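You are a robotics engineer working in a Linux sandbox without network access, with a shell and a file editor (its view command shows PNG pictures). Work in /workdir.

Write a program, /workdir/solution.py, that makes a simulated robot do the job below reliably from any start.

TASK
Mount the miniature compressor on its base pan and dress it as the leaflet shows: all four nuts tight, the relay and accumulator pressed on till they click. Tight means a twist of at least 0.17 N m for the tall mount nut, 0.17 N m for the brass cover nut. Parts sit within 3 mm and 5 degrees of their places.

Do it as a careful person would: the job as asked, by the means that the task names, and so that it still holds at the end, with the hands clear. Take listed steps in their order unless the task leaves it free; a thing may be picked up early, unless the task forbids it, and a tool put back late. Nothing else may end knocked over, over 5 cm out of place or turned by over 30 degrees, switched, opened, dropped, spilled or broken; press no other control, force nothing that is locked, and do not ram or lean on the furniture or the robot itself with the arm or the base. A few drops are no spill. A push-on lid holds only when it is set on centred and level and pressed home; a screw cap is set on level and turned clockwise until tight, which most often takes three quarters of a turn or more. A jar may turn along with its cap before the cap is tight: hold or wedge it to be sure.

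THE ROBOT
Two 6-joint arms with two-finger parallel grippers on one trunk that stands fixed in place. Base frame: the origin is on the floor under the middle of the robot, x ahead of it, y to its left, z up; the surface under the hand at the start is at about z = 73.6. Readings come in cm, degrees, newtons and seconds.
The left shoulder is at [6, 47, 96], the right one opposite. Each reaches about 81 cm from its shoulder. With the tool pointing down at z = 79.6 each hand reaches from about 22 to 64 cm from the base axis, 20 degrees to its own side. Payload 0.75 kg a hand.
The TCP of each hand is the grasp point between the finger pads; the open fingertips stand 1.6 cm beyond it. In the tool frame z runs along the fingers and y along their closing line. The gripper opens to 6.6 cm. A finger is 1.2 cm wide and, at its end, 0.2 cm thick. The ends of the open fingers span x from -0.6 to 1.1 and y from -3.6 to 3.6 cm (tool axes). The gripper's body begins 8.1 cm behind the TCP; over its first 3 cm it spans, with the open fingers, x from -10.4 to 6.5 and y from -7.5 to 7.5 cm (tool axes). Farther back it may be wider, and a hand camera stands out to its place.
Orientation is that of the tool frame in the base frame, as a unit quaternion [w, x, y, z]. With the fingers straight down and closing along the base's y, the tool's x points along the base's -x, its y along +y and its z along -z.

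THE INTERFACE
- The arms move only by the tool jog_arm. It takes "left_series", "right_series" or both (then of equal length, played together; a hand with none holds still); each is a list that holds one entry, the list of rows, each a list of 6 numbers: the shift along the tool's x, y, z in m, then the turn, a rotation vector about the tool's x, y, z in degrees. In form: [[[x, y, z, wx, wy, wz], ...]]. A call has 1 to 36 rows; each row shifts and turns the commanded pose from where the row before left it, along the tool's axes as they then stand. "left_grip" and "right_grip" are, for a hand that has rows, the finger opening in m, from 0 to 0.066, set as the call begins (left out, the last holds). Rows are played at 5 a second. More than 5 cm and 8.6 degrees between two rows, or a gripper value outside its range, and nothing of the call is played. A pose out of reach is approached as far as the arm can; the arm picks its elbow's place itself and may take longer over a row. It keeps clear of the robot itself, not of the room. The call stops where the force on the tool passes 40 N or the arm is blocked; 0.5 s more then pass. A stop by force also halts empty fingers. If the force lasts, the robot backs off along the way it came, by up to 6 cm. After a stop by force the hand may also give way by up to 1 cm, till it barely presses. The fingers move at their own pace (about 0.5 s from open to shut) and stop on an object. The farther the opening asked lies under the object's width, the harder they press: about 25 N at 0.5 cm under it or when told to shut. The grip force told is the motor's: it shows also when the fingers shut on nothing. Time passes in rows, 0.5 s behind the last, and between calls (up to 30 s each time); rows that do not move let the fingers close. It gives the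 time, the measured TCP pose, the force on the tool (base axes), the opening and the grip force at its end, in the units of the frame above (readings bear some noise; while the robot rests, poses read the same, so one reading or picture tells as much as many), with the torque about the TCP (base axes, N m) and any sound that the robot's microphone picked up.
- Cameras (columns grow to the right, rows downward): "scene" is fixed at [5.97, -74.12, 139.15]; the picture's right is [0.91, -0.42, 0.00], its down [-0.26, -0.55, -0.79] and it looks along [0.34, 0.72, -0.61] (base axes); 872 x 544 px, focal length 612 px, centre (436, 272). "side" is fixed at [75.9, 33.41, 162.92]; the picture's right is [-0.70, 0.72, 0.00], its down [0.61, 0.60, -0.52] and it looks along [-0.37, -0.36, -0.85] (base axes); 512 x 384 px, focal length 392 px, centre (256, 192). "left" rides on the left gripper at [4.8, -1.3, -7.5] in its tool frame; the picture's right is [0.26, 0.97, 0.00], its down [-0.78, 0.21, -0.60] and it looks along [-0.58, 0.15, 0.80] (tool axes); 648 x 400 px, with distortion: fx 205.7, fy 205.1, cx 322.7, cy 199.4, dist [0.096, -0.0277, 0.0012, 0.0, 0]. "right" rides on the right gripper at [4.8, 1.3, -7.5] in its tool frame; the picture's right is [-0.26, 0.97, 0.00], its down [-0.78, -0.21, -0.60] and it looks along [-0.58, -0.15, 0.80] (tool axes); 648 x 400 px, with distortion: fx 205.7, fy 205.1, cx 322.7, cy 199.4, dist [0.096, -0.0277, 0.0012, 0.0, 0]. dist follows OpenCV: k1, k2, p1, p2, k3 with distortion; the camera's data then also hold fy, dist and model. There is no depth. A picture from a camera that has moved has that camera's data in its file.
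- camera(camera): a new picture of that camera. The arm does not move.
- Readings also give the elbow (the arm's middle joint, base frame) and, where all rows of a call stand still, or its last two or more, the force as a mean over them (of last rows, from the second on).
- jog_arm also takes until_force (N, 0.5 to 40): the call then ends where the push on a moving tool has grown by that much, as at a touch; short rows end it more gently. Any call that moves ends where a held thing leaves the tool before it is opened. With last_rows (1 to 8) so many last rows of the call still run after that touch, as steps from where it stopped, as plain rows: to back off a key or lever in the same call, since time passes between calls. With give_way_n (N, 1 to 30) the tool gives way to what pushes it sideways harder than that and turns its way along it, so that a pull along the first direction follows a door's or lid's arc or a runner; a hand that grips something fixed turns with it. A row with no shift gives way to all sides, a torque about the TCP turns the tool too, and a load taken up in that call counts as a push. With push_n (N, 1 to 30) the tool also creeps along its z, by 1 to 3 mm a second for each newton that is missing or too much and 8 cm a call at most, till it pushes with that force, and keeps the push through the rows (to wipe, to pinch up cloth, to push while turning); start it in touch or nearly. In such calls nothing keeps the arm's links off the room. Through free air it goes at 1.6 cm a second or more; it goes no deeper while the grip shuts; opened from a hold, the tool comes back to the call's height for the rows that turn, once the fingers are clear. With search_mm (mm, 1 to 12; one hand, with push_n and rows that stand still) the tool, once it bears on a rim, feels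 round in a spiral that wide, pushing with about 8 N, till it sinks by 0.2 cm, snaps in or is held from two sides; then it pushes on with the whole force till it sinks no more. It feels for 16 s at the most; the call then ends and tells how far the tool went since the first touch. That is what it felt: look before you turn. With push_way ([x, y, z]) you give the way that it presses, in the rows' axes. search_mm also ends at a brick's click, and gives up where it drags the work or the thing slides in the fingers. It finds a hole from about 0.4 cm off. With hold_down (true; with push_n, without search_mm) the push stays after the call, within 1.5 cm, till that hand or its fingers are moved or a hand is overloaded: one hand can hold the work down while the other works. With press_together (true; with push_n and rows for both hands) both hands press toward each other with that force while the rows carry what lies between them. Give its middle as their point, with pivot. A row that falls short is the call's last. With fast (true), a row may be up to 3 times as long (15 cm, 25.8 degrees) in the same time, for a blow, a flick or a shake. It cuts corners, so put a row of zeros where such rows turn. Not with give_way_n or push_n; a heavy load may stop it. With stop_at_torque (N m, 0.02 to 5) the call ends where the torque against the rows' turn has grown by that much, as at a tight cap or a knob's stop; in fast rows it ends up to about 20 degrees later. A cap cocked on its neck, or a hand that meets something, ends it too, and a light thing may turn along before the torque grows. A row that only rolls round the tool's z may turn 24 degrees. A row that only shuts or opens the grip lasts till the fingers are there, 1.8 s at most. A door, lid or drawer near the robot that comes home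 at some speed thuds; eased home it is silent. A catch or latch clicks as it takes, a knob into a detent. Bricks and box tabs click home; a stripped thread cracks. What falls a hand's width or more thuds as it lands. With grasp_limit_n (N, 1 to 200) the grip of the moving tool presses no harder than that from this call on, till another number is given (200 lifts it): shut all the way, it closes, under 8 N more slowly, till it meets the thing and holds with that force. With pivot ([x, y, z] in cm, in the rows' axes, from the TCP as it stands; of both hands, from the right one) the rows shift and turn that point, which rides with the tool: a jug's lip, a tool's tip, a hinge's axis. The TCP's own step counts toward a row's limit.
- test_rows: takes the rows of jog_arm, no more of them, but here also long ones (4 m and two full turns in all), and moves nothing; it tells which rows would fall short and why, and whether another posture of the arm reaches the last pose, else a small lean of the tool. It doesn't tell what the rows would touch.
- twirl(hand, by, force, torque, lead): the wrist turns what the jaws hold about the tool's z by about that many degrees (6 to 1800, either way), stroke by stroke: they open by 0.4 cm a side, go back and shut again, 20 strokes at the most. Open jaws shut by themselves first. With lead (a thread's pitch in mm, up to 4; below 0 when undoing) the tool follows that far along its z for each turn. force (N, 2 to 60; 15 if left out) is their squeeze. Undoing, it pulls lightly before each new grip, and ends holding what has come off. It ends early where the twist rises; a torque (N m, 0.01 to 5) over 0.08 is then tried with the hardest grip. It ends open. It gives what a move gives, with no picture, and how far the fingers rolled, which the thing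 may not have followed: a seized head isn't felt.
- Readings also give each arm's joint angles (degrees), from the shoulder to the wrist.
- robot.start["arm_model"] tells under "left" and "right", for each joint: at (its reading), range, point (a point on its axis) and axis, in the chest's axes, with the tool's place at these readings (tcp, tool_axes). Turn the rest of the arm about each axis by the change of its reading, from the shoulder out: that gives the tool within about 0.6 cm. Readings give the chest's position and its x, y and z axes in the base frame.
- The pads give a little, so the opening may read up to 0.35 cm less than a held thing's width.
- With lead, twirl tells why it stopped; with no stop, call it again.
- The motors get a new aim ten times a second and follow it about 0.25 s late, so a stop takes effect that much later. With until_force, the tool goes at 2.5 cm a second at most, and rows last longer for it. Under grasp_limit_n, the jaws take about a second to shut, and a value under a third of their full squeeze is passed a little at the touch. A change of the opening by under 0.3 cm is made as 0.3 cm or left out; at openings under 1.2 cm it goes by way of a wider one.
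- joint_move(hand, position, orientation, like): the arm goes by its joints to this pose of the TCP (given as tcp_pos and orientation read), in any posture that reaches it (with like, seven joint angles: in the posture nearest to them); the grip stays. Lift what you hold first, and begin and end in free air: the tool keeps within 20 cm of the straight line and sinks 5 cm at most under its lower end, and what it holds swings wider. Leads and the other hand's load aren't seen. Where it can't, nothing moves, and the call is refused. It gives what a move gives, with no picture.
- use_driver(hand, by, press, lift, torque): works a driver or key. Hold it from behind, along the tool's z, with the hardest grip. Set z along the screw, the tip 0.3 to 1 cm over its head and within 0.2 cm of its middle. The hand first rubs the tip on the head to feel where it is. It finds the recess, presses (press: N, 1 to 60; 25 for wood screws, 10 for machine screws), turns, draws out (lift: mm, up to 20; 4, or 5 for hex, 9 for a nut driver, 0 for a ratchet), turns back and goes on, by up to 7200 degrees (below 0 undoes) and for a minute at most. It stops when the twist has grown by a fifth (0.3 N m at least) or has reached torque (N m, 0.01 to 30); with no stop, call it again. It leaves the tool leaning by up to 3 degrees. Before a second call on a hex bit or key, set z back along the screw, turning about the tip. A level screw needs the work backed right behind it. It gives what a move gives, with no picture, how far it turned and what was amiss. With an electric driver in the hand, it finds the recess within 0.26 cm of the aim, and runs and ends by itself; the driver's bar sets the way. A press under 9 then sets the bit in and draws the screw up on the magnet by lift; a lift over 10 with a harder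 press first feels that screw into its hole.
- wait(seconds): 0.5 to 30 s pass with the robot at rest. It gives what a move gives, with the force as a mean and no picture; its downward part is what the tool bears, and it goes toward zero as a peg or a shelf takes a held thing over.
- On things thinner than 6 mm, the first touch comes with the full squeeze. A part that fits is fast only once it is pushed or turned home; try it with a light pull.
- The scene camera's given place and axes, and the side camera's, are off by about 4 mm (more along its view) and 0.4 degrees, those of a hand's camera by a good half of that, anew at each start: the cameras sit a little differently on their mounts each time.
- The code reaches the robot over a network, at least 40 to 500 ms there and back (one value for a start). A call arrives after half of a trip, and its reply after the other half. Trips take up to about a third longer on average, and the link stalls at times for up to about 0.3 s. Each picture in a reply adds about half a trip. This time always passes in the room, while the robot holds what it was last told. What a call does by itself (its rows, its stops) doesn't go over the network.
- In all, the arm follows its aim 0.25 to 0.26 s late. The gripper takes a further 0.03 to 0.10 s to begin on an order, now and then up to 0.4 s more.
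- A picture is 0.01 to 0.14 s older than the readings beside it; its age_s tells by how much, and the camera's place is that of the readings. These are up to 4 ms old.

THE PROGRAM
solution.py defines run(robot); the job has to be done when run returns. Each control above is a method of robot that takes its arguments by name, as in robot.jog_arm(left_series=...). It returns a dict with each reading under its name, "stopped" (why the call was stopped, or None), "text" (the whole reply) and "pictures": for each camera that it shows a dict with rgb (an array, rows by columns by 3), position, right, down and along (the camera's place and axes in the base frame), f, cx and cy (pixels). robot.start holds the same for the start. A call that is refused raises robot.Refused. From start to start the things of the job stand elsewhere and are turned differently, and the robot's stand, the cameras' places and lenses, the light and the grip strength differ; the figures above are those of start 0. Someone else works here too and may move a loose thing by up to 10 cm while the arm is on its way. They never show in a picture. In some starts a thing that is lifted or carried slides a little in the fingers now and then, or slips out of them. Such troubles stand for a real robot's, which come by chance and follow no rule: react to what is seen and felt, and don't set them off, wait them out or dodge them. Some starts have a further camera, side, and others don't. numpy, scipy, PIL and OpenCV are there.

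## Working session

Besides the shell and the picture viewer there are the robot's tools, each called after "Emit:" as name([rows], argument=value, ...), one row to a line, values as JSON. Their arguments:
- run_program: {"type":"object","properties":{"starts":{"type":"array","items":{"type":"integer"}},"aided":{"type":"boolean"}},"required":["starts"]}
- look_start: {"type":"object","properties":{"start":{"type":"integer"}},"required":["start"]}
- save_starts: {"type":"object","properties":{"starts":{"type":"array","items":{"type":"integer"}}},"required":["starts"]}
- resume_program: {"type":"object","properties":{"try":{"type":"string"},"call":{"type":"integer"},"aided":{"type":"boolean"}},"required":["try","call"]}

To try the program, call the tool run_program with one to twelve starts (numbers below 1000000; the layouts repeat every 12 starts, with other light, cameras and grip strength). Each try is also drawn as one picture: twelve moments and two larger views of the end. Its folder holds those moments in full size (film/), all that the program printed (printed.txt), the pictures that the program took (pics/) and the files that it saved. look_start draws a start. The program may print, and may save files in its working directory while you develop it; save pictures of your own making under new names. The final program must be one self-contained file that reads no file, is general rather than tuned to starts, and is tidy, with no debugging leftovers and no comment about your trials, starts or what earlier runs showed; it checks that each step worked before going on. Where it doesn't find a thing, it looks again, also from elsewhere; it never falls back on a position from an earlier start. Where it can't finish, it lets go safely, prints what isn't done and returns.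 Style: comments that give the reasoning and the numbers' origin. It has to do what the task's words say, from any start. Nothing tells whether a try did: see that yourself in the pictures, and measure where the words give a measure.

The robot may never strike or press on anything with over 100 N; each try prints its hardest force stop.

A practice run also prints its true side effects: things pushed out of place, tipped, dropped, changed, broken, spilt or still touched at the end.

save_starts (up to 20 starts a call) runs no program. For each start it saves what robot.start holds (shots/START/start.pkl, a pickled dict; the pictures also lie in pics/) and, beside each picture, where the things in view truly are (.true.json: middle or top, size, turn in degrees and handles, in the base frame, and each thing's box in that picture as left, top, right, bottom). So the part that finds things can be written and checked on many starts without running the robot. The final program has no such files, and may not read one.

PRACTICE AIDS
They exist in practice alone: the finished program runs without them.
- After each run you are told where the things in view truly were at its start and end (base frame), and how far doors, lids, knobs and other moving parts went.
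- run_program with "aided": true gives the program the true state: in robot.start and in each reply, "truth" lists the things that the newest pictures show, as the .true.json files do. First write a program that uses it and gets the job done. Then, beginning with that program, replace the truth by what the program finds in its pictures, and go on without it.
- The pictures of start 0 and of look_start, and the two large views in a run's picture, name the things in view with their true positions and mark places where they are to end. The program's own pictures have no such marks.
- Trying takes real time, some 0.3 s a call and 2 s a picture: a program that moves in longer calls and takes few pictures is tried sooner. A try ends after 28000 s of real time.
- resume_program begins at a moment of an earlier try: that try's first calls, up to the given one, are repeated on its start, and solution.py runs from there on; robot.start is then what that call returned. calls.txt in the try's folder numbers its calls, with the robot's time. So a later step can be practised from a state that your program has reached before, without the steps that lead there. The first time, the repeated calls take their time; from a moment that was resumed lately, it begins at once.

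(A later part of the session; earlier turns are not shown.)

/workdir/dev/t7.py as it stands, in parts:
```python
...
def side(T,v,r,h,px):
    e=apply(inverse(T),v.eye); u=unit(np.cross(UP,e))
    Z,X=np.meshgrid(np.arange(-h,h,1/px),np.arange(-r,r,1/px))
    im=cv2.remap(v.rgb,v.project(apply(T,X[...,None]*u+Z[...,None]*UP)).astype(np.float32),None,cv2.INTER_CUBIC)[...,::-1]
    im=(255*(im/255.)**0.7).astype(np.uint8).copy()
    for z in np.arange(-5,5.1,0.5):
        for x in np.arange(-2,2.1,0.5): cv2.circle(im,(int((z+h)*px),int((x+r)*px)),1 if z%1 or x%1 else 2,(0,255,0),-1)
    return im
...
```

```bash
cd /workdir && ./lg 016_start7 345 358 | cut -c1-190; echo; ./lg 017_start7 | cut -c1-170 | head -60
```

```text
# 345 j r 7 627.60 [44.24, -19.83, 84.41] F [0.3, 0.4, 1.1] w 2.35 32.80 
# 346 j r 1 628.50 [44.22, -19.87, 84.37] F [0.0, 0.6, 0.6] w 2.35 32.60 
# 347 j r 1 629.50 [44.24, -20.02, 84.18] F [-2.0, -1.5, 0.8] w 2.35 33.40 
# 348 j r 3 630.90 [44.43, -19.89, 84.39] F [-2.4, -1.3, -1.4] w 2.35 32.80 
# 349 j r 1 631.80 [44.43, -19.89, 84.39] F [-1.4, 0.2, -0.8] w 2.35 32.60 
# 350 j r 1 632.80 [44.43, -19.89, 84.39] F [1.3, 0.7, -1.1] w 2.35 33.20 
# 351 j r 1 633.70 [44.38, -19.92, 84.39] F [-0.1, 0.3, -0.9] w 2.35 33.20 
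# 352 j r 1 634.70 [44.35, -19.96, 84.39] F [-0.6, 0.0, -1.6] w 2.35 32.90 
# 353 j r 1 635.60 [44.22, -19.79, 84.38] F [0.1, 0.4, -2.2] w 2.35 32.80 
# 354 j r 1 636.60 [44.22, -19.78, 84.38] F [0.0, 0.1, -1.3] w 2.35 32.70 
# 355 j r 1 637.50 [44.23, -19.79, 84.38] F [-1.9, -0.6, -1.6] w 2.35 33.10 
above [-0.09 0.08 1.29]
CHECKPOINT above 355 cpu 4.12
# 356 j r 7 639.70 [44.3, -19.9, 83.86] F [0.8, 1.2, 6.8] w 2.35 32.70 
h 0.50 [-0.01 -0.02 0.77] [35.04 32. 86.82 0.63 62.08 3.28]
# 357 j r 6 641.60 [44.33, -19.9, 83.84] F [-3.7, -2.8, 17.0] w 2.35 33.50 
h 0 [ 0.02 -0.02 0.75] [35.02 32.06 86.76 0.63 62.09 3.26]
# 358 twirl r 0 {'by': 360, 'force': 15, 'torque': 0.22, 'lead': 1.0} 703.40 [43.89, -20.12, 82.12] F [3.2, 2.1, -0.9] w 6.55 0.10 fingers rolled: 201.0 | strokes: 4
tw [-0.47 -0.23 -0.97] [ 34.57 33.85 87.34 2.07 61.32 153.95]
 refit tall nut [-0.01 -0.01 0.58] [-0.12 0.11 0. ] 0.66 74 snap21

# 356 j r 6 639.50 [44.33, -19.86, 83.8] F [2.2, -0.1, 10.5] w 2.35 33.00 
# 357 j r 8 641.80 [44.36, -20.34, 83.81] F [7.6, 4.4, -2.2] w 2.35 32.90 
([43.9, -20.1, 82.2], 112.0, 0, {}) [-0.27 0.16 0.02]
# 358 j r 4 {'right_grip': 0.032} 643.80 [44.35, -20.33, 83.81] F [-0.2, -0.7, -0.5] w 3.25 0.00 
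([43.9, -20.1, 82.2], 111.0, 0, {})
# 359 j r 4 645.40 [43.86, -20.14, 83.92] F [4.0, 3.7, -1.6] w 3.25 0.10 
# 360 j r 8 {'right_grip': 0.031} 647.80 [43.83, -20.17, 83.91] F [3.8, 2.5, -1.2] w 3.25 0.10 
# 361 j r 12 {'grasp_limit_n': 7, 'right_grip': 0.0} 651.60 [43.89, -20.15, 83.95] F [3.6, 2.6, 0.7] w 2.41 4.50 
0 ([43.9, -20.1, 82.2], -9.0, 0, {}) [ 0.09 -0.06 0.02] [3.6 2.6 0.7] 2.41 [0. 0.03 0.21] 0.72
# 362 j r 8 {'right_grip': 0.031} 654.60 [43.84, -20.19, 83.9] F [2.6, 1.8, -2.3] w 3.11 0.10 
# 363 j r 12 {'grasp_limit_n': 7, 'right_grip': 0.0} 658.40 [43.89, -20.14, 83.9] F [4.7, 3.0, -1.2] w 2.38 8.60 
1 ([43.9, -20.1, 82.2], -128.0, 0, {}) [ 0.05 -0.04 -0.01] [ 4.7 3. -1.2] 2.38 [0.01 0.04 0.16] 0.63
# 364 j r 8 {'right_grip': 0.031} 661.40 [43.73, -20.17, 83.87] F [2.6, 1.3, -1.5] w 3.08 0.00 
# 365 j r 12 {'grasp_limit_n': 7, 'right_grip': 0.0} 665.10 [43.75, -20.08, 83.87] F [2.8, 2.8, 0.3] w 2.41 4.80 
2 ([43.9, -20.1, 82.1], 112.0, 0, {}) [-0.02 0.02 0.01] [2.8 2.8 0.3] 2.41 [-0.14 0.1 0.13] 0.73
# 366 j r 8 {'right_grip': 0.031} 667.80 [43.71, -20.24, 83.88] F [0.7, 1.2, -2.1] w 3.11 0.00 
# 367 j r 12 {'grasp_limit_n': 7, 'right_grip': 0.0} 671.50 [43.74, -20.1, 83.88] F [3.4, 4.4, 0.5] w 2.38 7.70 
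3 ([43.9, -20.1, 82.1], -9.0, 0, {}) [0.03 0.06 0.01] [3.4 4.4 0.5] 2.38 [-0.15 0.08 0.14] 0.63
# 368 j r 8 {'right_grip': 0.031} 674.50 [43.64, -20.14, 83.87] F [2.4, 1.1, -1.6] w 3.08 0.10 
# 369 j r 12 {'grasp_limit_n': 7, 'right_grip': 0.0} 678.30 [43.8, -20.1, 83.91] F [4.8, 3.8, 0.3] w 2.38 7.40 
4 ([43.9, -20.1, 82.1], -129.0, 0, {}) [-0.01 -0.02 0.02] [4.8 3.8 0.3] 2.38 [-0.08 0.08 0.17] 0.59
# 370 j r 8 {'right_grip': 0.031} 681.20 [43.79, -20.13, 83.91] F [1.3, 1.0, -1.3] w 3.08 0.00 
# 371 j r 12 {'grasp_limit_n': 7, 'right_grip': 0.0} 685.00 [43.85, -20.13, 83.91] F [5.0, 3.6, -1.0] w 2.38 8.00 
5 ([43.9, -20.1, 82.0], 111.0, 0, {}) [0. 0.11 0. ] [ 5. 3.6 -1. ] 2.38 [-0.04 0.05 0.17] 0.68
# 372 j r 8 {'right_grip': 0.031} 687.80 [43.8, -20.15, 83.91] F [1.5, 0.9, 0.1] w 3.08 0.00 
# 373 j r 12 {'grasp_limit_n': 7, 'right_grip': 0.0} 691.50 [43.82, -20.12, 83.93] F [4.4, 3.4, 0.0] w 2.38 6.60 
6 ([43.9, -20.1, 82.0], -7.0, 0, {}) [-0.14 0.13 0.03] [4.4 3.4 0. ] 2.38 [-0.06 0.06 0.19] 0.62
# 374 j r 8 {'right_grip': 0.031} 694.30 [43.76, -20.15, 83.93] F [1.8, 1.2, -1.5] w 3.08 0.00 
# 375 j r 12 {'grasp_limit_n': 7, 'right_grip': 0.0} 698.00 [43.77, -20.11, 83.92] F [4.4, 3.1, -0.9] w 2.38 8.00 
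7 ([43.9, -20.1, 82.0], -127.0, 0, {}) [-0.05 0.07 0.02] [ 4.4 3.1 -0.9] 2.38 [-0.11 0.07 0.18] 0.44
# 376 j r 8 {'right_grip': 0.031} 701.00 [43.66, -20.15, 83.9] F [1.2, 0.7, -1.8] w 3.08 0.10 
# 377 j r 12 {'grasp_limit_n': 7, 'right_grip': 0.0} 704.80 [43.76, -20.11, 83.92] F [1.9, 2.0, 0.6] w 2.38 7.70 
8 ([43.9, -20.1, 81.9], 111.0, 0, {}) [0.05 0.01 0.01] [1.9 2. 0.6] 2.38 [-0.12 0.07 0.18] 0.43
# 378 j r 8 {'right_grip': 0.031} 707.30 [43.77, -20.21, 83.91] F [2.8, 1.7, -1.2] w 3.08 0.00 
# 379 j r 12 {'grasp_limit_n': 7, 'right_grip': 0.0} 711.10 [43.79, -20.1, 83.91] F [4.7, 3.8, -0.4] w 2.38 7.80 
9 ([43.9, -20.1, 81.9], -9.0, 0, {}) [-0.14 0.07 0.05] [ 4.7 3.8 -0.4] 2.38 [-0.09 0.08 0.17] 0.69
# 380 j r 8 {'right_grip': 0.031} 714.50 [43.71, -20.22, 83.9] F [-0.8, 0.0, -2.4] w 3.08 0.00 
# 381 j r 12 {'grasp_limit_n': 7, 'right_grip': 0.0} 718.20 [43.75, -20.13, 83.9] F [4.8, 3.8, -0.2] w 2.38 8.60 
10 ([43.9, -20.1, 81.9], -129.0, 0, {}) [ 0.04 -0.01 0.04] [ 4.8 3.8 -0.2] 2.38 [-0.13 0.05 0.16] 0.58
# 382 j r 8 {'right_grip': 0.031} 721.30 [43.67, -20.24, 83.9] F [0.9, -0.1, -2.2] w 3.08 0.10 
# 383 j r 12 {'grasp_limit_n': 7, 'right_grip': 0.0} 725.00 [43.69, -20.08, 83.94] F [3.0, 2.8, -0.7] w 2.41 4.50 
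11 ([43.9, -20.1, 81.8], 112.0, 0, {}) [-0.06 0.15 0.02] [ 3. 2.8 -0.7] 2.41 [-0.2 0.09 0.2 ] 0.49
# 384 j r 8 {'right_grip': 0.031} 728.10 [43.7, -20.17, 83.93] F [-0.9, 0.6, -2.3] w 3.11 0.00 
# 385 j r 12 {'grasp_limit_n': 7, 'right_grip': 0.0} 731.90 [43.78, -20.12, 83.94] F [2.5, 1.6, -2.5] w 2.38 7.70 
12 ([43.9, -20.1, 81.8], -9.0, 0, {}) [ 0.07 -0.12 0. ] [ 2.5 1.6 -2.5] 2.38 [-0.11 0.06 0.2 ] 0.67
# 386 j r 8 {'right_grip': 0.031} 734.40 [43.74, -20.14, 83.94] F [1.8, 1.1, -2.0] w 3.08 0.10 
# 387 j r 12 {'grasp_limit_n': 7, 'right_grip': 0.0} 738.00 [43.79, -20.13, 83.94] F [3.7, 3.8, 0.0] w 2.41 5.80 
13 ([43.9, -20.1, 81.8], -127.0, 0, {}) [-0.13 0.07 0.08] [3.7 3.8 0. ] 2.41 [-0.09 0.05 0.2 ] 0.83
# 388 j r 8 {'right_grip': 0.031} 741.00 [43.74, -20.16, 83.94] F [2.0, 1.6, -1.3] w 3.11 0.00 
# 389 j r 12 {'grasp_limit_n': 7, 'right_grip': 0.0} 744.70 [43.74, -20.11, 83.93] F [3.2, 3.2, -0.7] w 2.38 8.10 
14 ([43.9, -20.1, 81.7], 112.0, 0, {}) [-0.03 0.1 0.01] [ 3.2 3.2 -0.7] 2.38 [-0.14 0.07 0.19] 0.42
# 390 j r 8 {'right_grip': 0.031} 747.90 [43.67, -20.17, 83.92] F [2.2, 1.6, -2.2] w 3.08 0.00 
# 391 j r 12 {'grasp_limit_n': 7, 'right_grip': 0.0} 751.60 [43.75, -20.12, 83.92] F [2.5, 1.9, 0.0] w 2.38 7.10 
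15 ([43.9, -20.1, 81.7], -9.0, 0, {}) [ 0.06 -0.13 0.01] [2.5 1.9 0. ] 2.38 [-0.13 0.06 0.18] 0.52
# 392 j r 8 {'right_grip': 0.031} 754.20 [43.67, -20.23, 83.91] F [0.3, 0.5, -1.2] w 3.08 0.10 
# 393 j r 12 {'grasp_limit_n': 7, 'right_grip': 0.0} 758.00 [43.72, -20.13, 83.95] F [2.5, 1.9, 0.3] w 2.41 5.90 
16 ([43.9, -20.1, 81.7], -127.0, 0, {}) [-0.04 -0.04 0.05] [2.5 1.9 0.3] 2.41 [-0.17 0.05 0.21] 1.14
# 394 j r 8 {'right_grip': 0.031} 760.50 [43.72, -20.19, 83.94] F [2.6, 2.0, -1.9] w 3.11 0.00 
# 395 j r 12 {'grasp_limit_n': 7, 'right_grip': 0.0} 764.90 [43.35, -19.93, 83.93] F [0.2, 0.9, -0.5] w 2.32 5.90 
17 ([43.9, -20.1, 81.7], 165.0, 0, {}) [0.01 0.2 0.04] [ 0.2 0.9 -0.5] 2.32 [-0.54 0.24 0.19] 0.60
```

```bash
cd /workdir && ./lg 026_start1 2018 2036 | cut -c1-220; echo; ./lg 024_start7 | cut -c1-200 | tail -28
```

```text
# 2018 j l 1 4235.20 [50.13, 9.47, 83.21] F [-5.7, 4.8, -0.3] w 2.17 6.70 | stops so far: 8
# 2019 j l 1 4236.00 [50.28, 9.51, 83.23] F [-8.2, 6.6, -0.4] w 2.17 7.10 | stops so far: 8
# 2020 j l 1 4236.80 [50.29, 9.51, 83.24] F [-4.4, 3.1, 0.8] w 2.17 7.00 | stops so far: 8
# 2021 j l 1 4237.60 [50.24, 9.54, 83.14] F [-2.1, 2.6, 0.0] w 2.17 6.50 | stops so far: 8
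# 2022 j l 1 4238.40 [50.25, 9.52, 83.17] F [-6.6, 6.2, -0.4] w 2.17 7.20 | stops so far: 8
# 2023 j l 1 4239.20 [50.21, 9.45, 83.24] F [-4.5, 3.9, -0.2] w 2.17 6.10 | stops so far: 8
 above [ 0. -0. 2.82] TRUE [49.9, 9.3, 81.9] y-94 t1
# 2024 j l 3 4240.40 [50.09, 9.37, 82.76] F [0.8, -0.6, 1.5] w 2.17 6.40 | stops so far: 8
 lower 2.42 [-0.12 -0.09 2.34] [ 0.8 -0.6 1.5]
# 2025 j l 3 4241.60 [50.17, 9.33, 82.57] F [-1.7, 1.5, 1.8] w 2.17 6.50 | stops so far: 8
 lower 2.02 [-0.04 -0.13 2.15] [-1.7 1.5 1.8]
# 2026 j l 3 4242.80 [50.13, 9.46, 82.01] F [-2.4, 1.9, 1.2] w 2.17 6.60 | stops so far: 8
 lower 1.62 [-0.09 0.02 1.59] [-2.4 1.9 1.2]
# 2027 j l 3 4244.00 [50.2, 9.46, 81.52] F [2.5, -1.8, 2.4] w 2.24 8.80 | stops so far: 8
 lower 1.22 [-0.01 0.01 1.1 ] [ 2.5 -1.8 2.4]
# 2028 j l 3 4245.10 [50.24, 9.47, 81.1] F [-6.8, 7.0, 0.6] w 2.24 8.50 | stops so far: 8
 lower 0.82 [0.02 0.03 0.68] [-6.8 7. 0.6]
# 2029 j l 3 4246.30 [50.26, 9.43, 80.77] F [0.5, -1.2, 1.4] w 2.24 8.50 | stops so far: 8
 lower 0.42 [ 0.04 -0.01 0.35] [ 0.5 -1.2 1.4]
# 2030 j l 3 4247.50 [50.26, 9.51, 80.32] F [2.8, -1.2, 2.7] w 2.24 8.50 | stops so far: 8
 lower 0.02 [ 0.05 0.07 -0.1 ] [ 2.8 -1.2 2.7]
# 2031 j l 3 4248.70 [50.38, 9.4, 80.26] F [-8.2, 7.8, 4.3] w 2.24 8.50 | stops so far: 8
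 lower -0.38 [ 0.16 -0.04 -0.16] [-8.2 7.8 4.3]
# 2032 j l 3 4249.90 [50.35, 9.44, 79.78] F [-5.6, 5.1, 4.5] w 2.25 8.40 | stops so far: 8
 lower -0.78 [ 0.14 -0. -0.64] [-5.6 5.1 4.5]
 lowered [ 0.14 -0. -0.64] [-5.6 5.1 4.5] TRUE [50.0, 9.3, 79.0] y-94 t0
# 2033 j l 4 4251.30 [50.31, 9.41, 79.77] F [-2.7, 2.7, -0.3] w 2.24 8.30 | stops so far: 8
# 2034 j l 4 {'left_grip': 0.032} 4252.30 [50.0, 10.36, 83.86] F [1.4, -0.9, -1.0] w 5.81 0.20 stopped in row 3 (left hand): the force on the tool passed its limit at 368 N (the readings are from after the stop); the com
# 2035 j l 4 4253.70 [50.73, 9.5, 84.81] F [-5.9, 4.1, 0.7] w 5.81 0.10 | heard: thud | stops so far: 9, the hardest at 368 N
 refit red bush [-0.07 0.07 0. ] [-0.35 -0.4 -0. ] 0.12 46 snap129
TROUBLE no place from which to look
TROUBLE no place from which to look
TROUBLE no place from which to look
TROUBLE no place from which to look
TROUBLE no place from which to look
TROUBLE no place from which to look
GAVE UP no place from which to look

10 [0.16 0.07 0.09] [-0.32 -0.35 -0.14] [ 2.9 1.7 13.9] ([49.2, -13.6, 87.4], 0) ([50.1, -15.3, 84.3], 0)
 refit compressor [-0.02 0.01 0.03] [-0.02 0.23 0.32] 0.65 86 snap5
# 566 j r 4 1139.50 [49.75, -13.67, 89.99] F [8.1, 7.2, 20.1] w 0.81 0.80 
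15 [0.17 0.05 0.04] [-0.32 -0.35 -0.14] [ 8.1 7.2 20.1] ([49.2, -13.6, 87.3], 0) ([50.1, -15.3, 84.3], 0)
 refit compressor [-0.02 0.01 0.02] [-0.02 0.22 0.35] 0.64 86 snap6
# 568 j r 4 1141.50 [49.74, -13.7, 90.0] F [1.5, 0.7, 21.0] w 0.73 0.10 
20 [0.17 0.02 0.05] [-0.34 -0.46 -0.03] [ 1.5 0.7 21. ] ([49.2, -13.6, 87.3], 0) ([50.1, -15.3, 84.3], 0)
 refit compressor [-0.02 0.01 -0.03] [0.12 0.23 0.23] 0.64 86 snap7
# 570 j r 4 1143.40 [49.74, -13.7, 89.99] F [-0.3, -0.8, 25.2] w 0.73 0.00 
25 [0.16 0.02 0.04] [-0.21 -0.37 -0.03] [-0.3 -0.8 25.2] ([49.2, -13.6, 87.3], 0) ([50.1, -15.3, 84.3], 0)
 refit compressor [-0.03 -0.02 0. ] [-0.07 0.22 0.34] 0.64 87 snap8
# 572 j r 4 1145.40 [49.75, -13.71, 89.98] F [7.5, 4.0, 34.3] w 0.73 0.10 
30 [0.18 0.01 0.03] [-0.23 -0.48 -0.03] [ 7.5 4. 34.3] ([49.2, -13.6, 87.3], 0) ([50.1, -15.3, 84.3], 0)
 refit compressor [-0.02 -0.02 -0.02] [0.01 0.22 0.33] 0.64 87 snap9
# 574 j r 4 1147.40 [49.74, -13.71, 89.98] F [0.9, 0.7, 36.2] w 0.73 0.00 
35 [0.16 0.01 0.03] [-0.21 -0.37 -0.03] [ 0.9 0.7 36.2] ([49.2, -13.6, 87.3], 0) ([50.1, -15.3, 84.3], 0)
 refit compressor [-0.02 -0.03 -0. ] [-0.08 0.24 0.36] 0.64 87 snap10
# 576 j r 4 1149.40 [49.73, -13.71, 89.99] F [4.7, 3.7, 24.3] w 0.73 0.10 
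20 [0.15 0.01 0.04] [-0.21 -0.37 0.09] [ 4.7 3.7 24.3] ([49.2, -13.6, 87.3], 0) ([50.1, -15.3, 84.3], 0)
 refit compressor [-0.03 0.01 0.02] [0.17 0.15 0.29] 0.63 89 snap11
# 578 j r 4 1151.30 [49.71, -13.71, 90.0] F [1.1, 0.7, 14.2] w 0.73 0.10 
10 [0.13 0.02 0.05] [-0.31 -0.24 0.09] [ 1.1 0.7 14.2] ([49.2, -13.6, 87.3], 0) ([50.1, -15.3, 84.3], 0)
 refit compressor [-0.06 0.01 -0.01] [0.07 0.18 0.27] 0.64 92 snap12
# 580 j r 4 1153.30 [49.71, -13.71, 90.0] F [5.7, 3.9, 8.5] w 0.73 0.00 
0 [0.13 0.02 0.05] [-0.31 -0.24 0.09] [5.7 3.9 8.5] ([49.2, -13.6, 87.3], 0) ([50.1, -15.3, 84.3], 0)
 refit compressor [-0.06 -0.01 0. ] [-0.03 0.22 0.36] 0.63 91 snap13
# 582 j r 10 1156.50 [49.57, -13.8, 93.72] F [1.7, 0.6, -2.5] w 0.76 0.10 
([49.2, -13.6, 87.3], 91.0, 0, {})
```

```bash
cd /workdir && ./lg 026_start0 565 | grep -v '^#' | cut -c1-200 | head -60; ./lg 026_start0 575 592 | cut -c1-170
```

```text
INSPECT tall nut [35.28 20.24 75.76] [-0.62 1.34 0.15] 88.04 0.07 -36.10 snap63 TRUE [43.4, 22.1, 75.7] y121 t90
 refit pan [ 0.02 -0.02 0. ] [ 0.01 -0.01 -0.01] 0.48 2192 snap64
INSPECT tall nut [59.9 22.24 74.65] [ 0.07 -0.01 -0.1 ] 88.03 0.38 31.98 snap65 TRUE [60.7, 22.0, 74.8] y-89 t90
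LEG tall nut [59.9 22.24 74.65] left [-0.98 0. 0.17] stop [31.68 16.46 75.7 ] [-0.68 -0.73 0. ] cpu 75.94
 refit tall nut [-0.01 0.02 0. ] [ 0. -0.01 -0.04] 0.40 99 snap66
 take miss [ 0.04 -0.01 -0.02]
 refit tall nut [-0.09 -0.01 0. ] [-0.02 -2.93 -0.1 ] 0.40 90 snap67
 hold False [59.57 22.43 76.04] 89.26 TRUE [60.5, 22.2, 76.1] y-90 t91
 lower 0.12 [-0.01 0.21 -0.03] [-2.3 2.6 2.6]
 lower -0.28 [ 0.03 0.18 -0.04] [-6.8 10. 14.8]
 set down -0.04
INSPECT tall nut [31.76 16.63 75.69] [ 0.06 -0.01 0.03] 88.76 0.38 31.21 snap68 TRUE [32.5, 16.6, 75.7] y137 t90
LEG tall nut [31.76 16.63 75.69] right [-0.77 0. -0.64] stop [ 44. -34.14 75.61] [ 0.01 -0. 1. ] cpu 76.79
 refit tall nut [-0.05 -0.02 0. ] [-0.01 0.01 -0.14] 0.39 85 snap69
 take miss [0.01 0.01 0.12]
 refit tall nut [-0.1 0.01 -0.03] [-0.15 -0.53 0.17] 0.50 75 snap70
 hold False [33.07 15.57 77.08] 88.12 TRUE [33.9, 15.5, 77.1] y133 t89
 lower 0.65 [ 0.89 -1.6 0.72] [1.7 0.6 0.1]
 lower 0.25 [ 0.82 -1.65 0.47] [-3.7 -2.1 1.7]
 lower -0.15 [ 0.81 -1.64 0.11] [-0.4 0.3 2.4]
 lower -0.55 [ 0.82 -1.63 0.08] [-5. -2.5 12.5]
 set down 0.08
INSPECT tall nut [ 45.89 -36.36 75.81] [ 1.07 -0.59 0.11] 93.68 0.17 -16.45 snap71 TRUE [46.2, -37.5, 75.8] y-136 t0
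 refit pan [ 0.02 -0.02 0. ] [ 0.02 -0.01 0.03] 0.49 2091 snap72
found tall nut [ 0.42 -33.58 1.4 ] 15.22 21.10 0.43 6 tried 35 0.65
found tall nut [-1.38 26.5 0.86] 72.15 5.92 0.28 6 tried 35 0.65
INSPECT tall nut [42.52 22.22 75.76] [ 0.42 -0.11 0.51] 87.34 0.38 31.12 snap73 TRUE [43.4, 22.1, 75.7] y121 t90
LEG tall nut [42.52 22.22 75.76] left [ 0.64 0. -0.77] stop [31.85 11.96 75.74] [ 0.01 -0. 1. ] cpu 83.47
 refit tall nut [ 0.03 -0.02 0. ] [ 0.01 -0.01 -0.1 ] 0.52 67 snap74
 take miss [0.01 0.02 0.11]
 refit tall nut [ 0.01 -0.02 -0.04] [-0.38 -2.77 -0.35] 0.52 54 snap75
 hold False [42.53 22.35 77.83] 87.48 TRUE [43.3, 22.2, 77.8] y121 t90
 lower 0.52 [-0.06 -0.21 0.57] [ 1.3 -0.6 -0.2]
 lower 0.12 [-0.3 0.02 0.06] [-2.5 2.8 1.3]
 lower -0.28 [-0.24 0.05 0.01] [-1.4 3.1 8.3]
 set down 0.01
INSPECT tall nut [31.64 11.78 75.7 ] [ 0.04 -0.23 -0.04] 3.57 0.52 47.48 snap76 TRUE [32.4, 11.8, 75.8] y174 t0
LEG tall nut [31.64 11.78 75.7 ] right [-0.34 0. -0.94] stop [ 48.33 -29.48 75.59] [ 0.01 -0. 1. ] cpu 84.31
 refit tall nut [0.03 0.06 0. ] [-0.01 0. 0. ] 0.43 75 snap77
 take miss [ 1.7 -0.32 1.23]
TROUBLE the tall nut is not in the fingers
INSPECT tall nut [ 45.77 -37.39 75.65] [-0.27 0.26 -0.04] 2.96 0.47 41.73 snap78 TRUE [46.2, -37.5, 75.8] y-136 t0
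LEG tall nut [ 45.77 -37.39 75.65] right [ 0. 0. -1.] goal [47.89 -8.59 80.66] [-0. -0. 1.] cpu 85.13
 refit pan [ 0.01 -0. -0.04] [-0.12 -0.04 -0.01] 0.59 473 snap79
 refit tall nut [-0.06 0.02 -0. ] [ 0.02 0.02 -0. ] 0.48 65 snap80
 take miss [ 0.5 -0.64 0.97]
TROUBLE the tall nut is not in the fingers
INSPECT tall nut [41.09 33.2 74.98] [-0.2 -0.01 0.15] 1.64 0.43 39.90 snap81 TRUE [41.9, 33.1, 74.9] y16 t0
LEG tall nut [41.09 33.2 74.98] left [ 0. 0. -1.] stop [31.85 11.96 75.74] [ 0.01 -0. 1. ] cpu 86.18
 refit tall nut [-0.11 0.01 -0. ] [-0.01 0.02 0. ] 0.50 66 snap82
 take miss [ 0.03 0.03 -0.12]
 refit tall nut [-0.06 -0.01 0.15] [-0.39 3.42 0.03] 0.61 60 snap83
 hold False [40.54 33.36 76.65] 1.16 TRUE [41.5, 33.2, 76.6] y16 t1
 lower 0.62 [-0.16 0.09 0.82] [-6.4 8. 12.8]
 set down 0.82
INSPECT tall nut [33.06 11.86 75.41] [ 1.39 -0.19 -1.15] 16.10 0.20 -9.19 snap84 
 refit pan [ 0.03 -0.03 0.03] [ 0.02 -0. -0.02] 0.49 2093 snap85
found tall nut [ 0.17 -38.7 0.31] 174.65 17.44 0.40 4 tried 28 0.65
found tall nut [-2.27 -5.73 2.77] 11.67 1.75 0.35 2 tried 28 0.65
found tall nut [-9.53 16.47 1.55] 85.49 1.32 0.26 6 tried 28 0.65
# 575 j l 36 1158.00 [33.39, 51.18, 108.97] F [1.6, -1.2, -3.1] w 6.61 0.00 
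# 576 j l 1 1158.80 [33.32, 51.13, 109.22] F [0.5, 0.1, -1.7] w 6.61 0.00 
# 577 j l 16 {'left_grip': 0.066} 1162.50 [35.3, 33.26, 103.61] F [0.2, -0.2, 1.2] w 6.61 0.00 
# 579 j l 17 {'left_grip': 0.066} 1166.60 [42.71, 31.03, 98.47] F [-0.1, 0.3, 1.5] w 6.61 0.10 
# 581 j l 15 {'left_grip': 0.066} 1170.30 [39.43, 21.18, 103.68] F [-3.7, 4.2, -1.0] w 6.61 0.10 
# 583 j l 14 {'left_grip': 0.066} 1173.80 [38.47, 6.86, 98.95] F [5.1, -4.5, 1.0] w 6.61 0.00 
# 585 j l 16 {'left_grip': 0.066} 1177.70 [34.68, 11.13, 105.5] F [-3.6, 5.3, -2.3] w 6.61 0.00 
# 587 j l 10 {'left_grip': 0.066} 1180.40 [39.48, 13.67, 97.19] F [4.8, -5.4, 0.5] w 6.61 0.10 
# 589 j l 15 {'left_grip': 0.066} 1184.10 [39.78, 23.51, 100.77] F [5.4, -2.8, 0.8] w 6.61 0.10 
# 591 j l 13 {'left_grip': 0.066} 1187.40 [41.07, 9.58, 104.05] F [3.3, -4.4, 0.9] w 6.61 0.00 
```

```bash
cd /workdir && grep -n "snap70\|snap77\|snap80" runs/026_start0/log.txt | cut -c1-60; awk '/snap70/{f=1} f{print; if(++n>9) exit}' runs/026_start0/log.txt | cut -c1-400;  awk '/snap77/{f=1} f{print; if(++n>22) exit}' runs/026_start0/log.txt | sed 's/  */ /g' | cut -c1-300
```

```text
772:  refit tall nut [-0.1   0.01 -0.03] [-0.15 -0.53  0.17]
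864:  refit tall nut [0.03 0.06 0.  ] [-0.01  0.    0.  ] 0.
892:  refit tall nut [-0.06  0.02 -0.  ] [ 0.02  0.02 -0.  ]
  refit tall nut [-0.1   0.01 -0.03] [-0.15 -0.53  0.17] 0.50 75 snap70
  hold False [33.07 15.57 77.08] 88.12 TRUE [33.9, 15.5, 77.1] y133 t89
     # 684 jog_arm r 36  1385.50 [48.0, -21.7, 94.44] F [5.1, 4.9, -0.4] w 2.36 24.80  right joints allow a turn about the tool's z of: [120.0, -220.0]
     # 685 jog_arm r 22  1390.50 [45.4, -35.23, 79.29] F [1.4, 0.4, 0.7] w 2.36 24.80  right joints allow a turn about the tool's z of: [20.0, -320.0]
     # 686 jog_arm r 8  1392.70 [44.97, -35.32, 77.83] F [0.0, 0.6, 0.9] w 2.36 24.70  right joints allow a turn about the tool's z of: [20.0, -320.0]
     # 687 jog_arm r 3  1393.90 [44.71, -35.2, 77.51] F [1.7, 0.6, 0.1] w 2.36 25.10  right joints allow a turn about the tool's z of: [20.0, -320.0]
    lower 0.65 [ 0.89 -1.6   0.72] [1.7 0.6 0.1]
     # 688 jog_arm r 3  1395.00 [44.64, -35.25, 77.26] F [-3.7, -2.1, 1.7] w 2.36 24.80  right joints allow a turn about the tool's z of: [20.0, -320.0]
    lower 0.25 [ 0.82 -1.65  0.47] [-3.7 -2.1  1.7]
     # 689 jog_arm r 3  1396.20 [44.62, -35.25, 76.91] F [-0.4, 0.3, 2.4] w 2.36 24.80  right joints allow a turn about the tool's z of: [20.0, -320.0]
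 refit tall nut [0.03 0.06 0. ] [-0.01 0. 0. ] 0.43 75 snap77
 # 788 jog_arm r 8 1610.20 [34.54, 10.07, 80.77] F [-1.5, -2.1, 0.6] w 3.88 0.00 right joints allow a turn about the tool's z of: [170.0, -180.0]
 # 789 jog_arm r 9 1612.50 [34.67, 10.13, 80.42] F [-1.3, -3.5, 1.9] w 3.88 0.00 right joints allow a turn about the tool's z of: [170.0, -180.0]
 # 790 jog_arm r 9 1614.90 [34.73, 10.16, 80.37] F [-0.7, -2.1, 1.3] w 3.88 0.00 right joints allow a turn about the tool's z of: [170.0, -180.0]
 # 791 jog_arm r 1 1615.70 [32.06, 11.2, 80.21] F [-3.9, -7.8, -0.1] w 3.88 0.00 right joints allow a turn about the tool's z of: [170.0, -180.0]
 # 792 jog_arm r 1 1616.50 [32.22, 11.21, 80.25] F [-2.3, -4.5, 2.1] w 3.88 0.00 right joints allow a turn about the tool's z of: [170.0, -180.0]
 # 793 jog_arm r 7 1618.70 [33.4, 11.73, 79.09] F [-2.9, -5.1, 6.7] w 3.88 0.70 right joints allow a turn about the tool's z of: [170.0, -180.0]
 # 794 jog_arm r 6 1620.50 [34.12, 11.42, 79.09] F [-3.6, -3.8, 10.7] w 3.88 1.40 right joints allow a turn about the tool's z of: [170.0, -180.0]
 take miss [ 1.7 -0.32 1.23]
 # 795 jog_arm r 4 {'grasp_limit_n': 200, 'right_grip': 0.0} 1622.10 [35.18, 10.51, 77.93] F [-0.6, -1.5, 1.6] w 0.00 20.10 right joints allow a turn about the tool's z of: [170.0, -180.0]
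 # 796 jog_arm r 6 1623.80 [37.52, 8.76, 78.73] F [1.7, 1.6, -2.7] w 0.00 19.90 right joints allow a turn about the tool's z of: [170.0, -170.0]
TROUBLE the tall nut is not in the fingers
 # 797 jog_arm r 28 1630.10 [45.21, -41.54, 79.69] F [1.3, -0.1, 1.0] w 0.00 19.30 right joints allow a turn about the tool's z of: [170.0, -170.0]
 # 798 jog_arm r 4 {'right_grip': 0.066} 1631.80 [45.19, -41.64, 79.62] F [1.2, -0.1, 2.0] w 6.61 0.00 right joints allow a turn about the tool's z of: [170.0, -170.0]
 # 800 jog_arm r 9 1634.30 [50.04, -37.45, 81.47] F [-4.3, -1.6, 0.2] w 6.61 0.00 right joints allow a turn about the tool's z of: [210.0, -130.0]
 # 802 jog_arm r 16 1638.20 [49.37, -39.67, 80.15] F [2.5, 0.8, -1.8] w 6.61 0.00 right joints allow a turn about the tool's z of: [300.0, -40.0]
 # 804 jog_arm r 36 1646.10 [47.35, -37.55, 80.25] F [4.1, 0.6, -2.6] w 6.61 0.00 right joints allow a turn about the tool's z of: [60.0, -280.0]
 # 805 jog_arm r 6 1647.90 [47.07, -37.09, 80.18] F [5.6, 1.3, -3.0] w 6.61 0.00 right joints allow a turn about the tool's z of: [30.0, -310.0]
INSPECT tall nut [ 45.77 -37.39 75.65] [-0.27 0.26 -0.04] 2.96 0.47 41.73 snap78 TRUE [46.2, -37.5, 75.8] y-136 t0
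LEG tall nut [ 45.77 -37.39 75.65] right [ 0. 0. -1.] goal [47.89 -8.59 80.66] [-0. -0. 1.] cpu 85.13
 # 807 jog_arm r 21 1653.40 [41.38, -16.44, 88.92] F [4.2, 3.1, -1.0] w 6.61 0.00 right joints allow a turn about the tool's z of: [90.0, -260.0]
 # 809 jog_arm r 19 1657.90 [39.14, -8.04, 87.84] F [0.7, 0.7, 1.2] w 6.61 0.10 right joints allow a turn about the tool's z of: [70.0, -270.0]
 # 811 jog_arm r 36 1665.80 [39.99, -8.79, 92.19] F [3.3, 4.2, -1.0] w 6.61 0.10 right joints allow a turn about the tool's z of: [290.0, -50.0]
```

```bash
cd /workdir && ls runs/026_start0 | head -30 | tr '\n' ' '; sed -n 680,688p runs/026_start0/calls.txt | cut -c1-250; ./lg 026_start0 672 684 | cut -c1-150; cat runs/026_start*/log.txt | grep '^     #' | sed -e 's/.* w [0-9.]* [0-9.]* //' -e 's/[a-z]* joints allow[^]]*\]//' -e 's/[-0-9.]\+/N/g' | sort | uniq -c | sort -rn | cut -c1-330 | head -30
```

```text
calls.txt ck_170.pkl ck_231.pkl ck_270.pkl ck_315.pkl ck_374.pkl ck_440.pkl ck_46.pkl ck_487.pkl ck_564.pkl close film film.png log.txt pics printed.txt snap solution.py 680 1374.2 s jog_arm
681 1375.8 s jog_arm
682 1377.6 s jog_arm
683 1377.7 s camera
684 1385.5 s jog_arm
685 1390.5 s jog_arm
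686 1392.7 s jog_arm
687 1393.9 s jog_arm
688 1395.0 s jog_arm
# 672 j r 1 1364.50 [30.93, 14.32, 78.66] F [0.7, -2.2, 0.8] w 3.84 0.10 
# 673 j r 7 1366.60 [32.89, 14.31, 76.46] F [-2.6, -5.6, 1.7] w 3.88 0.20 
# 674 j r 1 1367.40 [31.44, 14.97, 76.52] F [-0.3, -1.9, 1.1] w 3.88 0.10 
# 675 j r 1 1368.20 [31.48, 14.98, 76.55] F [-0.9, -1.2, 0.6] w 3.84 0.10 
# 676 j r 3 1369.40 [32.95, 14.37, 76.37] F [-1.7, -5.1, 1.6] w 3.84 0.00 
# 677 j r 1 1370.10 [31.48, 15.15, 76.58] F [-0.4, -1.1, 1.6] w 3.88 0.40 
# 678 j r 4 1371.50 [32.78, 14.26, 76.09] F [-0.6, 0.8, 0.1] w 3.84 0.10 
# 679 j r 7 1373.50 [33.85, 14.12, 76.42] F [-1.7, -4.6, 1.8] w 3.84 0.00 
# 680 j r 1 1374.20 [31.3, 15.17, 76.5] F [0.2, -0.6, 0.8] w 3.88 0.50 
 take miss [0.01 0.01 0.12]
# 681 j r 4 {'grasp_limit_n': 200, 'right_grip': 0.0} 1375.80 [31.3, 15.19, 76.52] F [-0.7, -1.1, 0.5] w 2.36 25.20 
# 682 j r 6 1377.60 [32.65, 14.24, 77.95] F [2.0, 8.2, -4.9] w 2.36 25.00 
 refit tall nut [-0.1 0.01 -0.03] [-0.15 -0.53 0.17] 0.50 75 snap70
 hold False [33.07 15.57 77.08] 88.12 TRUE [33.9, 15.5, 77.1] y133 t89
# 684 j r 36 1385.50 [48.0, -21.7, 94.44] F [5.1, 4.9, -0.4] w 2.36 24.80 
   1844  
   1171   | stops so far: N
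     59   | stops so far: N, the hardest at N N
     30  left hand out of reach, approached as far as the arm can: row N (row N: joint N at its end (N is at the shoulder); short by N cm and N degrees) |  | stops so far: N, the hardest at N N
      9  stops so far: N
      8 stopped in row N (right hand): the arm was blocked; the commanded pose is now the measured one  | stops so far: N | stopped in row N (right hand): the arm was blocked; the commanded pose is now the measured one
      6  right hand out of reach, approached as far as the arm can: row N (row N: the arm would meet the robot's body; short by N cm and N degrees) | 
      5  left hand out of reach, approached as far as the arm can: row N (row N: the arm would meet the robot's body; short by N cm and N degrees) |  | stops so far: N, the hardest at N N
      5  left hand out of reach, approached as far as the arm can: row N (row N: the arm is stretched; short by N cm and N degrees) |  | stops so far: N, the hardest at N N
      4  stops so far: N, the hardest at N N
      2 stopped in row N (right hand): it sank and bears again, or is held from two sides; the commanded pose is now the measured one  | the right tool went since the first touch: [N, N, N] | stopped in row N (right hand): it sank and bears again, or is held from two sides; the commanded pose is now the measured one
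      2 stopped in row N (left hand): the arm was blocked; the commanded pose is now the measured one left hand out of reach, approached as far as the arm can: row N (row N: joint N at its end (N is at the shoulder); short by N cm and N degrees) |  | stops so far: N, the hardest at N N | stopped in row N (left hand): the arm was
      2  left hand out of reach, approached as far as the arm can: row N (row N: joint N at its end (N is at the shoulder); short by N cm and N degrees) | 
      2   | the right tool went since the first touch: [N, N, N]
      1 stopped in row N (right hand): the torque grew by the amount asked; the commanded pose is now the measured one  | stopped in row N (right hand): the torque grew by the amount asked; the commanded pose is now the measured one
      1 stopped in row N (left hand): the force on the tool passed its limit at N N (the readings are from after the stop); the commanded pose is now the measured one  | stops so far: N, the hardest at N N | stopped in row N (left hand): the force on the tool passed its limit at N N (the readings are from after the stop); the co
      1 stopped in row N (left hand): the force on the tool passed its limit at N N (the readings are from after the stop); the commanded pose is now the measured one  | heard: thud | stops so far: N, the hardest at N N | stopped in row N (left hand): the force on the tool passed its limit at N N (the readings are from after the
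      1  left hand out of reach, approached as far as the arm can: row N (row N: the arm would meet the robot's body; short by N cm and N degrees) | 
      1   | the left tool went since the first touch: [N, N, N] | stops so far: N
      1   | heard: thud | stops so far: N, the hardest at N N
```

```bash
cd /workdir && for s in 0 1 7 9; do echo == $s; grep "out of reach" runs/026_start$s/log.txt | sed -e 's/[a-z]* joints allow[^]]*\]//' -e 's/hand out of reach, approached as far as the arm can//' -e 's/F \[[^]]*\]//' -e 's/| stops so far.*//' -e 's/  */ /g' | cut -c1-230 | head -9; done
```

```text
== 0
 # 660 jog_arm r 10 1355.10 [30.92, 13.34, 80.17] w 3.84 0.00 right : row 9 (row 9: the arm would meet the robot's body; short by 0.9 cm and 2.0 degrees) | 
 # 663 jog_arm r 1 1357.50 [30.94, 14.31, 78.65] w 3.84 0.10 right : row 1 (row 1: the arm would meet the robot's body; short by 0.4 cm and 0.0 degrees) | 
 # 666 jog_arm r 1 1359.90 [30.93, 14.32, 78.66] w 3.84 0.10 right : row 1 (row 1: the arm would meet the robot's body; short by 0.3 cm and 0.0 degrees) | 
 # 669 jog_arm r 1 1362.20 [30.93, 14.32, 78.66] w 3.84 0.00 right : row 1 (row 1: the arm would meet the robot's body; short by 0.3 cm and 0.0 degrees) | 
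 # 670 jog_arm r 1 1363.00 [30.93, 14.32, 78.66] w 3.84 0.10 right : row 1 (row 1: the arm would meet the robot's body; short by 0.3 cm and 0.0 degrees) | 
 # 671 jog_arm r 1 1363.80 [30.93, 14.32, 78.66] w 3.84 0.10 right : row 1 (row 1: the arm would meet the robot's body; short by 0.3 cm and 0.0 degrees) | 
== 1
== 7
== 9
 # 277 jog_arm l 16 565.30 [22.2, 36.53, 80.4] w 6.58 0.00 left : row 5 (row 5: the arm would meet the robot's body; short by 0.1 cm and 3.0 degrees) | 
 # 281 jog_arm l 13 574.40 [25.64, 35.01, 80.39] w 6.58 0.10 left : row 9 (row 9: joint 6 at its end (1 is at the shoulder); short by 0.3 cm and 6.0 degrees) | 
 # 284 jog_arm l 36 578.70 [25.63, 34.87, 80.43] w 4.55 0.20 left : row 1 (row 1: joint 6 at its end (1 is at the shoulder); short by 0.1 cm and 6.0 degrees) | 
 # 373 jog_arm l 29 936.00 [23.02, 35.16, 80.86] w 6.60 0.10 left : row 14 (row 14: the arm would meet the robot's body; short by 0.2 cm and 6.0 degrees) | 
 # 375 jog_arm l 36 937.20 [22.88, 34.96, 80.84] w 6.60 0.00 left : row 2 (row 2: the arm would meet the robot's body; short by 0.3 cm and 8.0 degrees) | 
 # 376 jog_arm l 5 938.30 [22.88, 34.95, 80.84] w 6.60 0.00 left : row 2 (row 2: the arm would meet the robot's body; short by 0.1 cm and 7.0 degrees) | 
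 # 378 jog_arm l 36 939.90 [22.88, 34.95, 80.84] w 6.60 0.00 left : row 1 (row 1: the arm would meet the robot's body; short by 0.1 cm and 8.0 degrees) | 
 # 381 jog_arm l 24 942.00 [22.93, 34.17, 80.83] w 6.60 0.00 left : row 1 (row 1: the arm would meet the robot's body; short by 3.9 cm and 4.0 degrees) | 
 # 383 jog_arm l 31 946.80 [38.94, 34.01, 84.17] w 6.60 0.10 left : row 20 (row 20: joint 6 at its end (1 is at the shoulder); short by 1.7 cm and 5.0 degrees) | 
```

```bash
cd /workdir && python3 -c "
import cv2,numpy as np
a=cv2.imread('start0/pics/000_scene.png');b=cv2.imread('start0/pics/000_side.png')
import glob
a=cv2.imread(glob.glob('shots/0/pics/*scene.png')[0]);b=cv2.imread(glob.glob('shots/0/pics/*side.png')[0])
b=cv2.resize(b,None,fx=544/384,fy=544/384);cv2.imwrite('v/a.png',np.hstack([a,b]))"; ./lg 026_start9 273 322 | cut -c1-150 | grep -v "left_grip': 0.066} 6[0-9][0-9]" | head -40
```

```text
# 274 j l 35 561.80 [21.6, 37.3, 80.48] F [0.4, -0.3, 2.4] w 3.88 0.10 
# 275 j l 4 {'left_grip': 0.066} 563.50 [21.53, 37.36, 80.41] F [0.0, -0.6, 0.3] w 6.58 0.00 
# 277 j l 16 565.30 [22.2, 36.53, 80.4] F [-1.9, 0.7, 0.4] w 6.58 0.00 left hand out of reach, approached as far as the arm can: row 5 (row 5: the arm
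# 279 j l 28 571.80 [26.52, 36.71, 80.36] F [-3.0, 0.9, -0.3] w 6.58 0.10 
# 281 j l 13 574.40 [25.64, 35.01, 80.39] F [-1.7, 1.1, 0.1] w 6.58 0.10 left hand out of reach, approached as far as the arm can: row 9 (row 9: joint
INSPECT rubber mount [23.74 36.42 76.23] [-0.09 -0.13 0.18] 32.31 0.68 102.00 snap22 TRUE [23.8, 36.4, 76.3] y177 t32
LEG rubber mount [23.74 36.42 76.23] left [-0.5 0. -0.87] goal [ 33.49 -10.85 77.7 ] [ 0. -0. 1.] cpu 32.60
# 283 j l 4 {'left_grip': 0.044} 577.90 [25.65, 34.92, 80.43] F [-1.3, 1.6, 0.3] w 4.55 0.10 
# 284 j l 36 578.70 [25.63, 34.87, 80.43] F [0.8, 0.7, 0.6] w 4.55 0.20 left hand out of reach, approached as far as the arm can: row 1 (row 1: joint 
# 285 j l 16 582.60 [25.59, 34.16, 80.59] F [0.7, 0.4, -3.3] w 4.55 0.00 
 refit rubber mount [-0.01 -0.02 0. ] [ 0.01 0. -0.01] 0.74 67 snap23
# 287 j l 36 590.70 [26.5, 34.62, 79.31] F [2.2, -1.0, 1.3] w 4.55 0.10 
# 288 j l 20 595.30 [26.28, 33.25, 78.62] F [1.7, -1.2, -0.2] w 4.55 0.10 
# 289 j l 36 603.20 [25.78, 36.39, 77.88] F [-0.5, 0.7, -2.1] w 4.55 0.10 
# 290 j l 36 611.00 [26.03, 34.96, 78.78] F [1.7, -0.8, -2.4] w 4.55 0.00 
# 291 j l 21 615.90 [25.92, 33.75, 79.19] F [2.8, -2.9, -2.3] w 4.55 0.00 
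# 292 j l 36 623.70 [25.92, 35.96, 78.5] F [-1.8, 1.1, 0.0] w 4.55 0.10 
# 293 j l 36 631.50 [26.24, 34.43, 78.56] F [2.5, -2.2, -0.6] w 4.55 0.10 
# 294 j l 21 636.50 [26.28, 33.27, 78.51] F [2.7, -1.8, -2.4] w 4.55 0.00 
# 295 j l 36 644.40 [25.95, 36.33, 77.77] F [1.5, -1.7, -1.5] w 4.29 0.00 
# 296 j l 36 652.30 [26.11, 34.92, 78.74] F [2.9, -2.2, -3.3] w 4.29 0.10 
# 297 j l 21 657.10 [26.05, 33.73, 79.05] F [1.1, -1.5, -1.5] w 4.29 0.10 
# 298 j l 36 665.00 [25.91, 36.02, 78.25] F [-0.9, 1.4, 0.0] w 4.29 0.10 
# 299 j l 36 672.80 [26.06, 34.76, 78.62] F [3.0, -0.6, -1.4] w 4.29 0.10 
# 300 j l 21 677.60 [26.09, 33.4, 78.34] F [-0.5, -0.8, -3.6] w 4.29 0.20 
# 301 j l 36 685.50 [26.05, 36.25, 77.58] F [0.0, 0.5, -3.2] w 4.29 0.10 
# 302 j l 36 693.40 [26.1, 34.93, 78.66] F [2.3, -2.2, -2.8] w 4.29 0.10 
# 303 j l 21 698.20 [26.02, 33.8, 79.04] F [2.4, -1.0, -1.4] w 4.29 0.00 
# 304 j l 36 706.00 [25.83, 36.09, 78.19] F [-1.2, 0.4, -0.5] w 4.29 0.10 
# 305 j l 36 714.00 [26.22, 34.67, 78.64] F [2.0, -0.7, 0.0] w 4.29 0.00 
# 306 j l 23 719.30 [26.19, 33.38, 78.29] F [3.1, -2.2, -2.4] w 4.29 0.00 
# 307 j l 36 727.10 [26.05, 36.17, 77.6] F [2.5, -0.7, -1.2] w 4.29 0.00 
# 308 j l 36 735.00 [26.07, 34.95, 78.58] F [3.2, -1.1, -2.1] w 4.29 0.00 
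# 309 j l 21 739.80 [25.96, 33.75, 78.99] F [2.8, -2.1, -1.4] w 4.29 0.20 
# 310 j l 36 747.70 [25.9, 36.05, 78.12] F [-1.8, 0.7, 0.3] w 4.29 0.00 
# 311 j l 36 755.50 [26.12, 34.82, 78.65] F [3.0, -2.1, -2.2] w 4.29 0.10 
# 312 j l 22 760.50 [26.12, 33.33, 78.41] F [0.2, 0.7, -1.1] w 4.29 0.00 
# 313 j l 36 768.40 [26.03, 36.3, 77.62] F [0.9, -0.2, -0.2] w 4.29 0.10 
# 314 j l 36 776.40 [26.13, 34.86, 78.57] F [2.4, -1.7, -1.8] w 4.29 0.00 
# 315 j l 21 781.30 [25.94, 33.76, 78.95] F [1.1, -0.7, -1.8] w 4.29 0.10 
```

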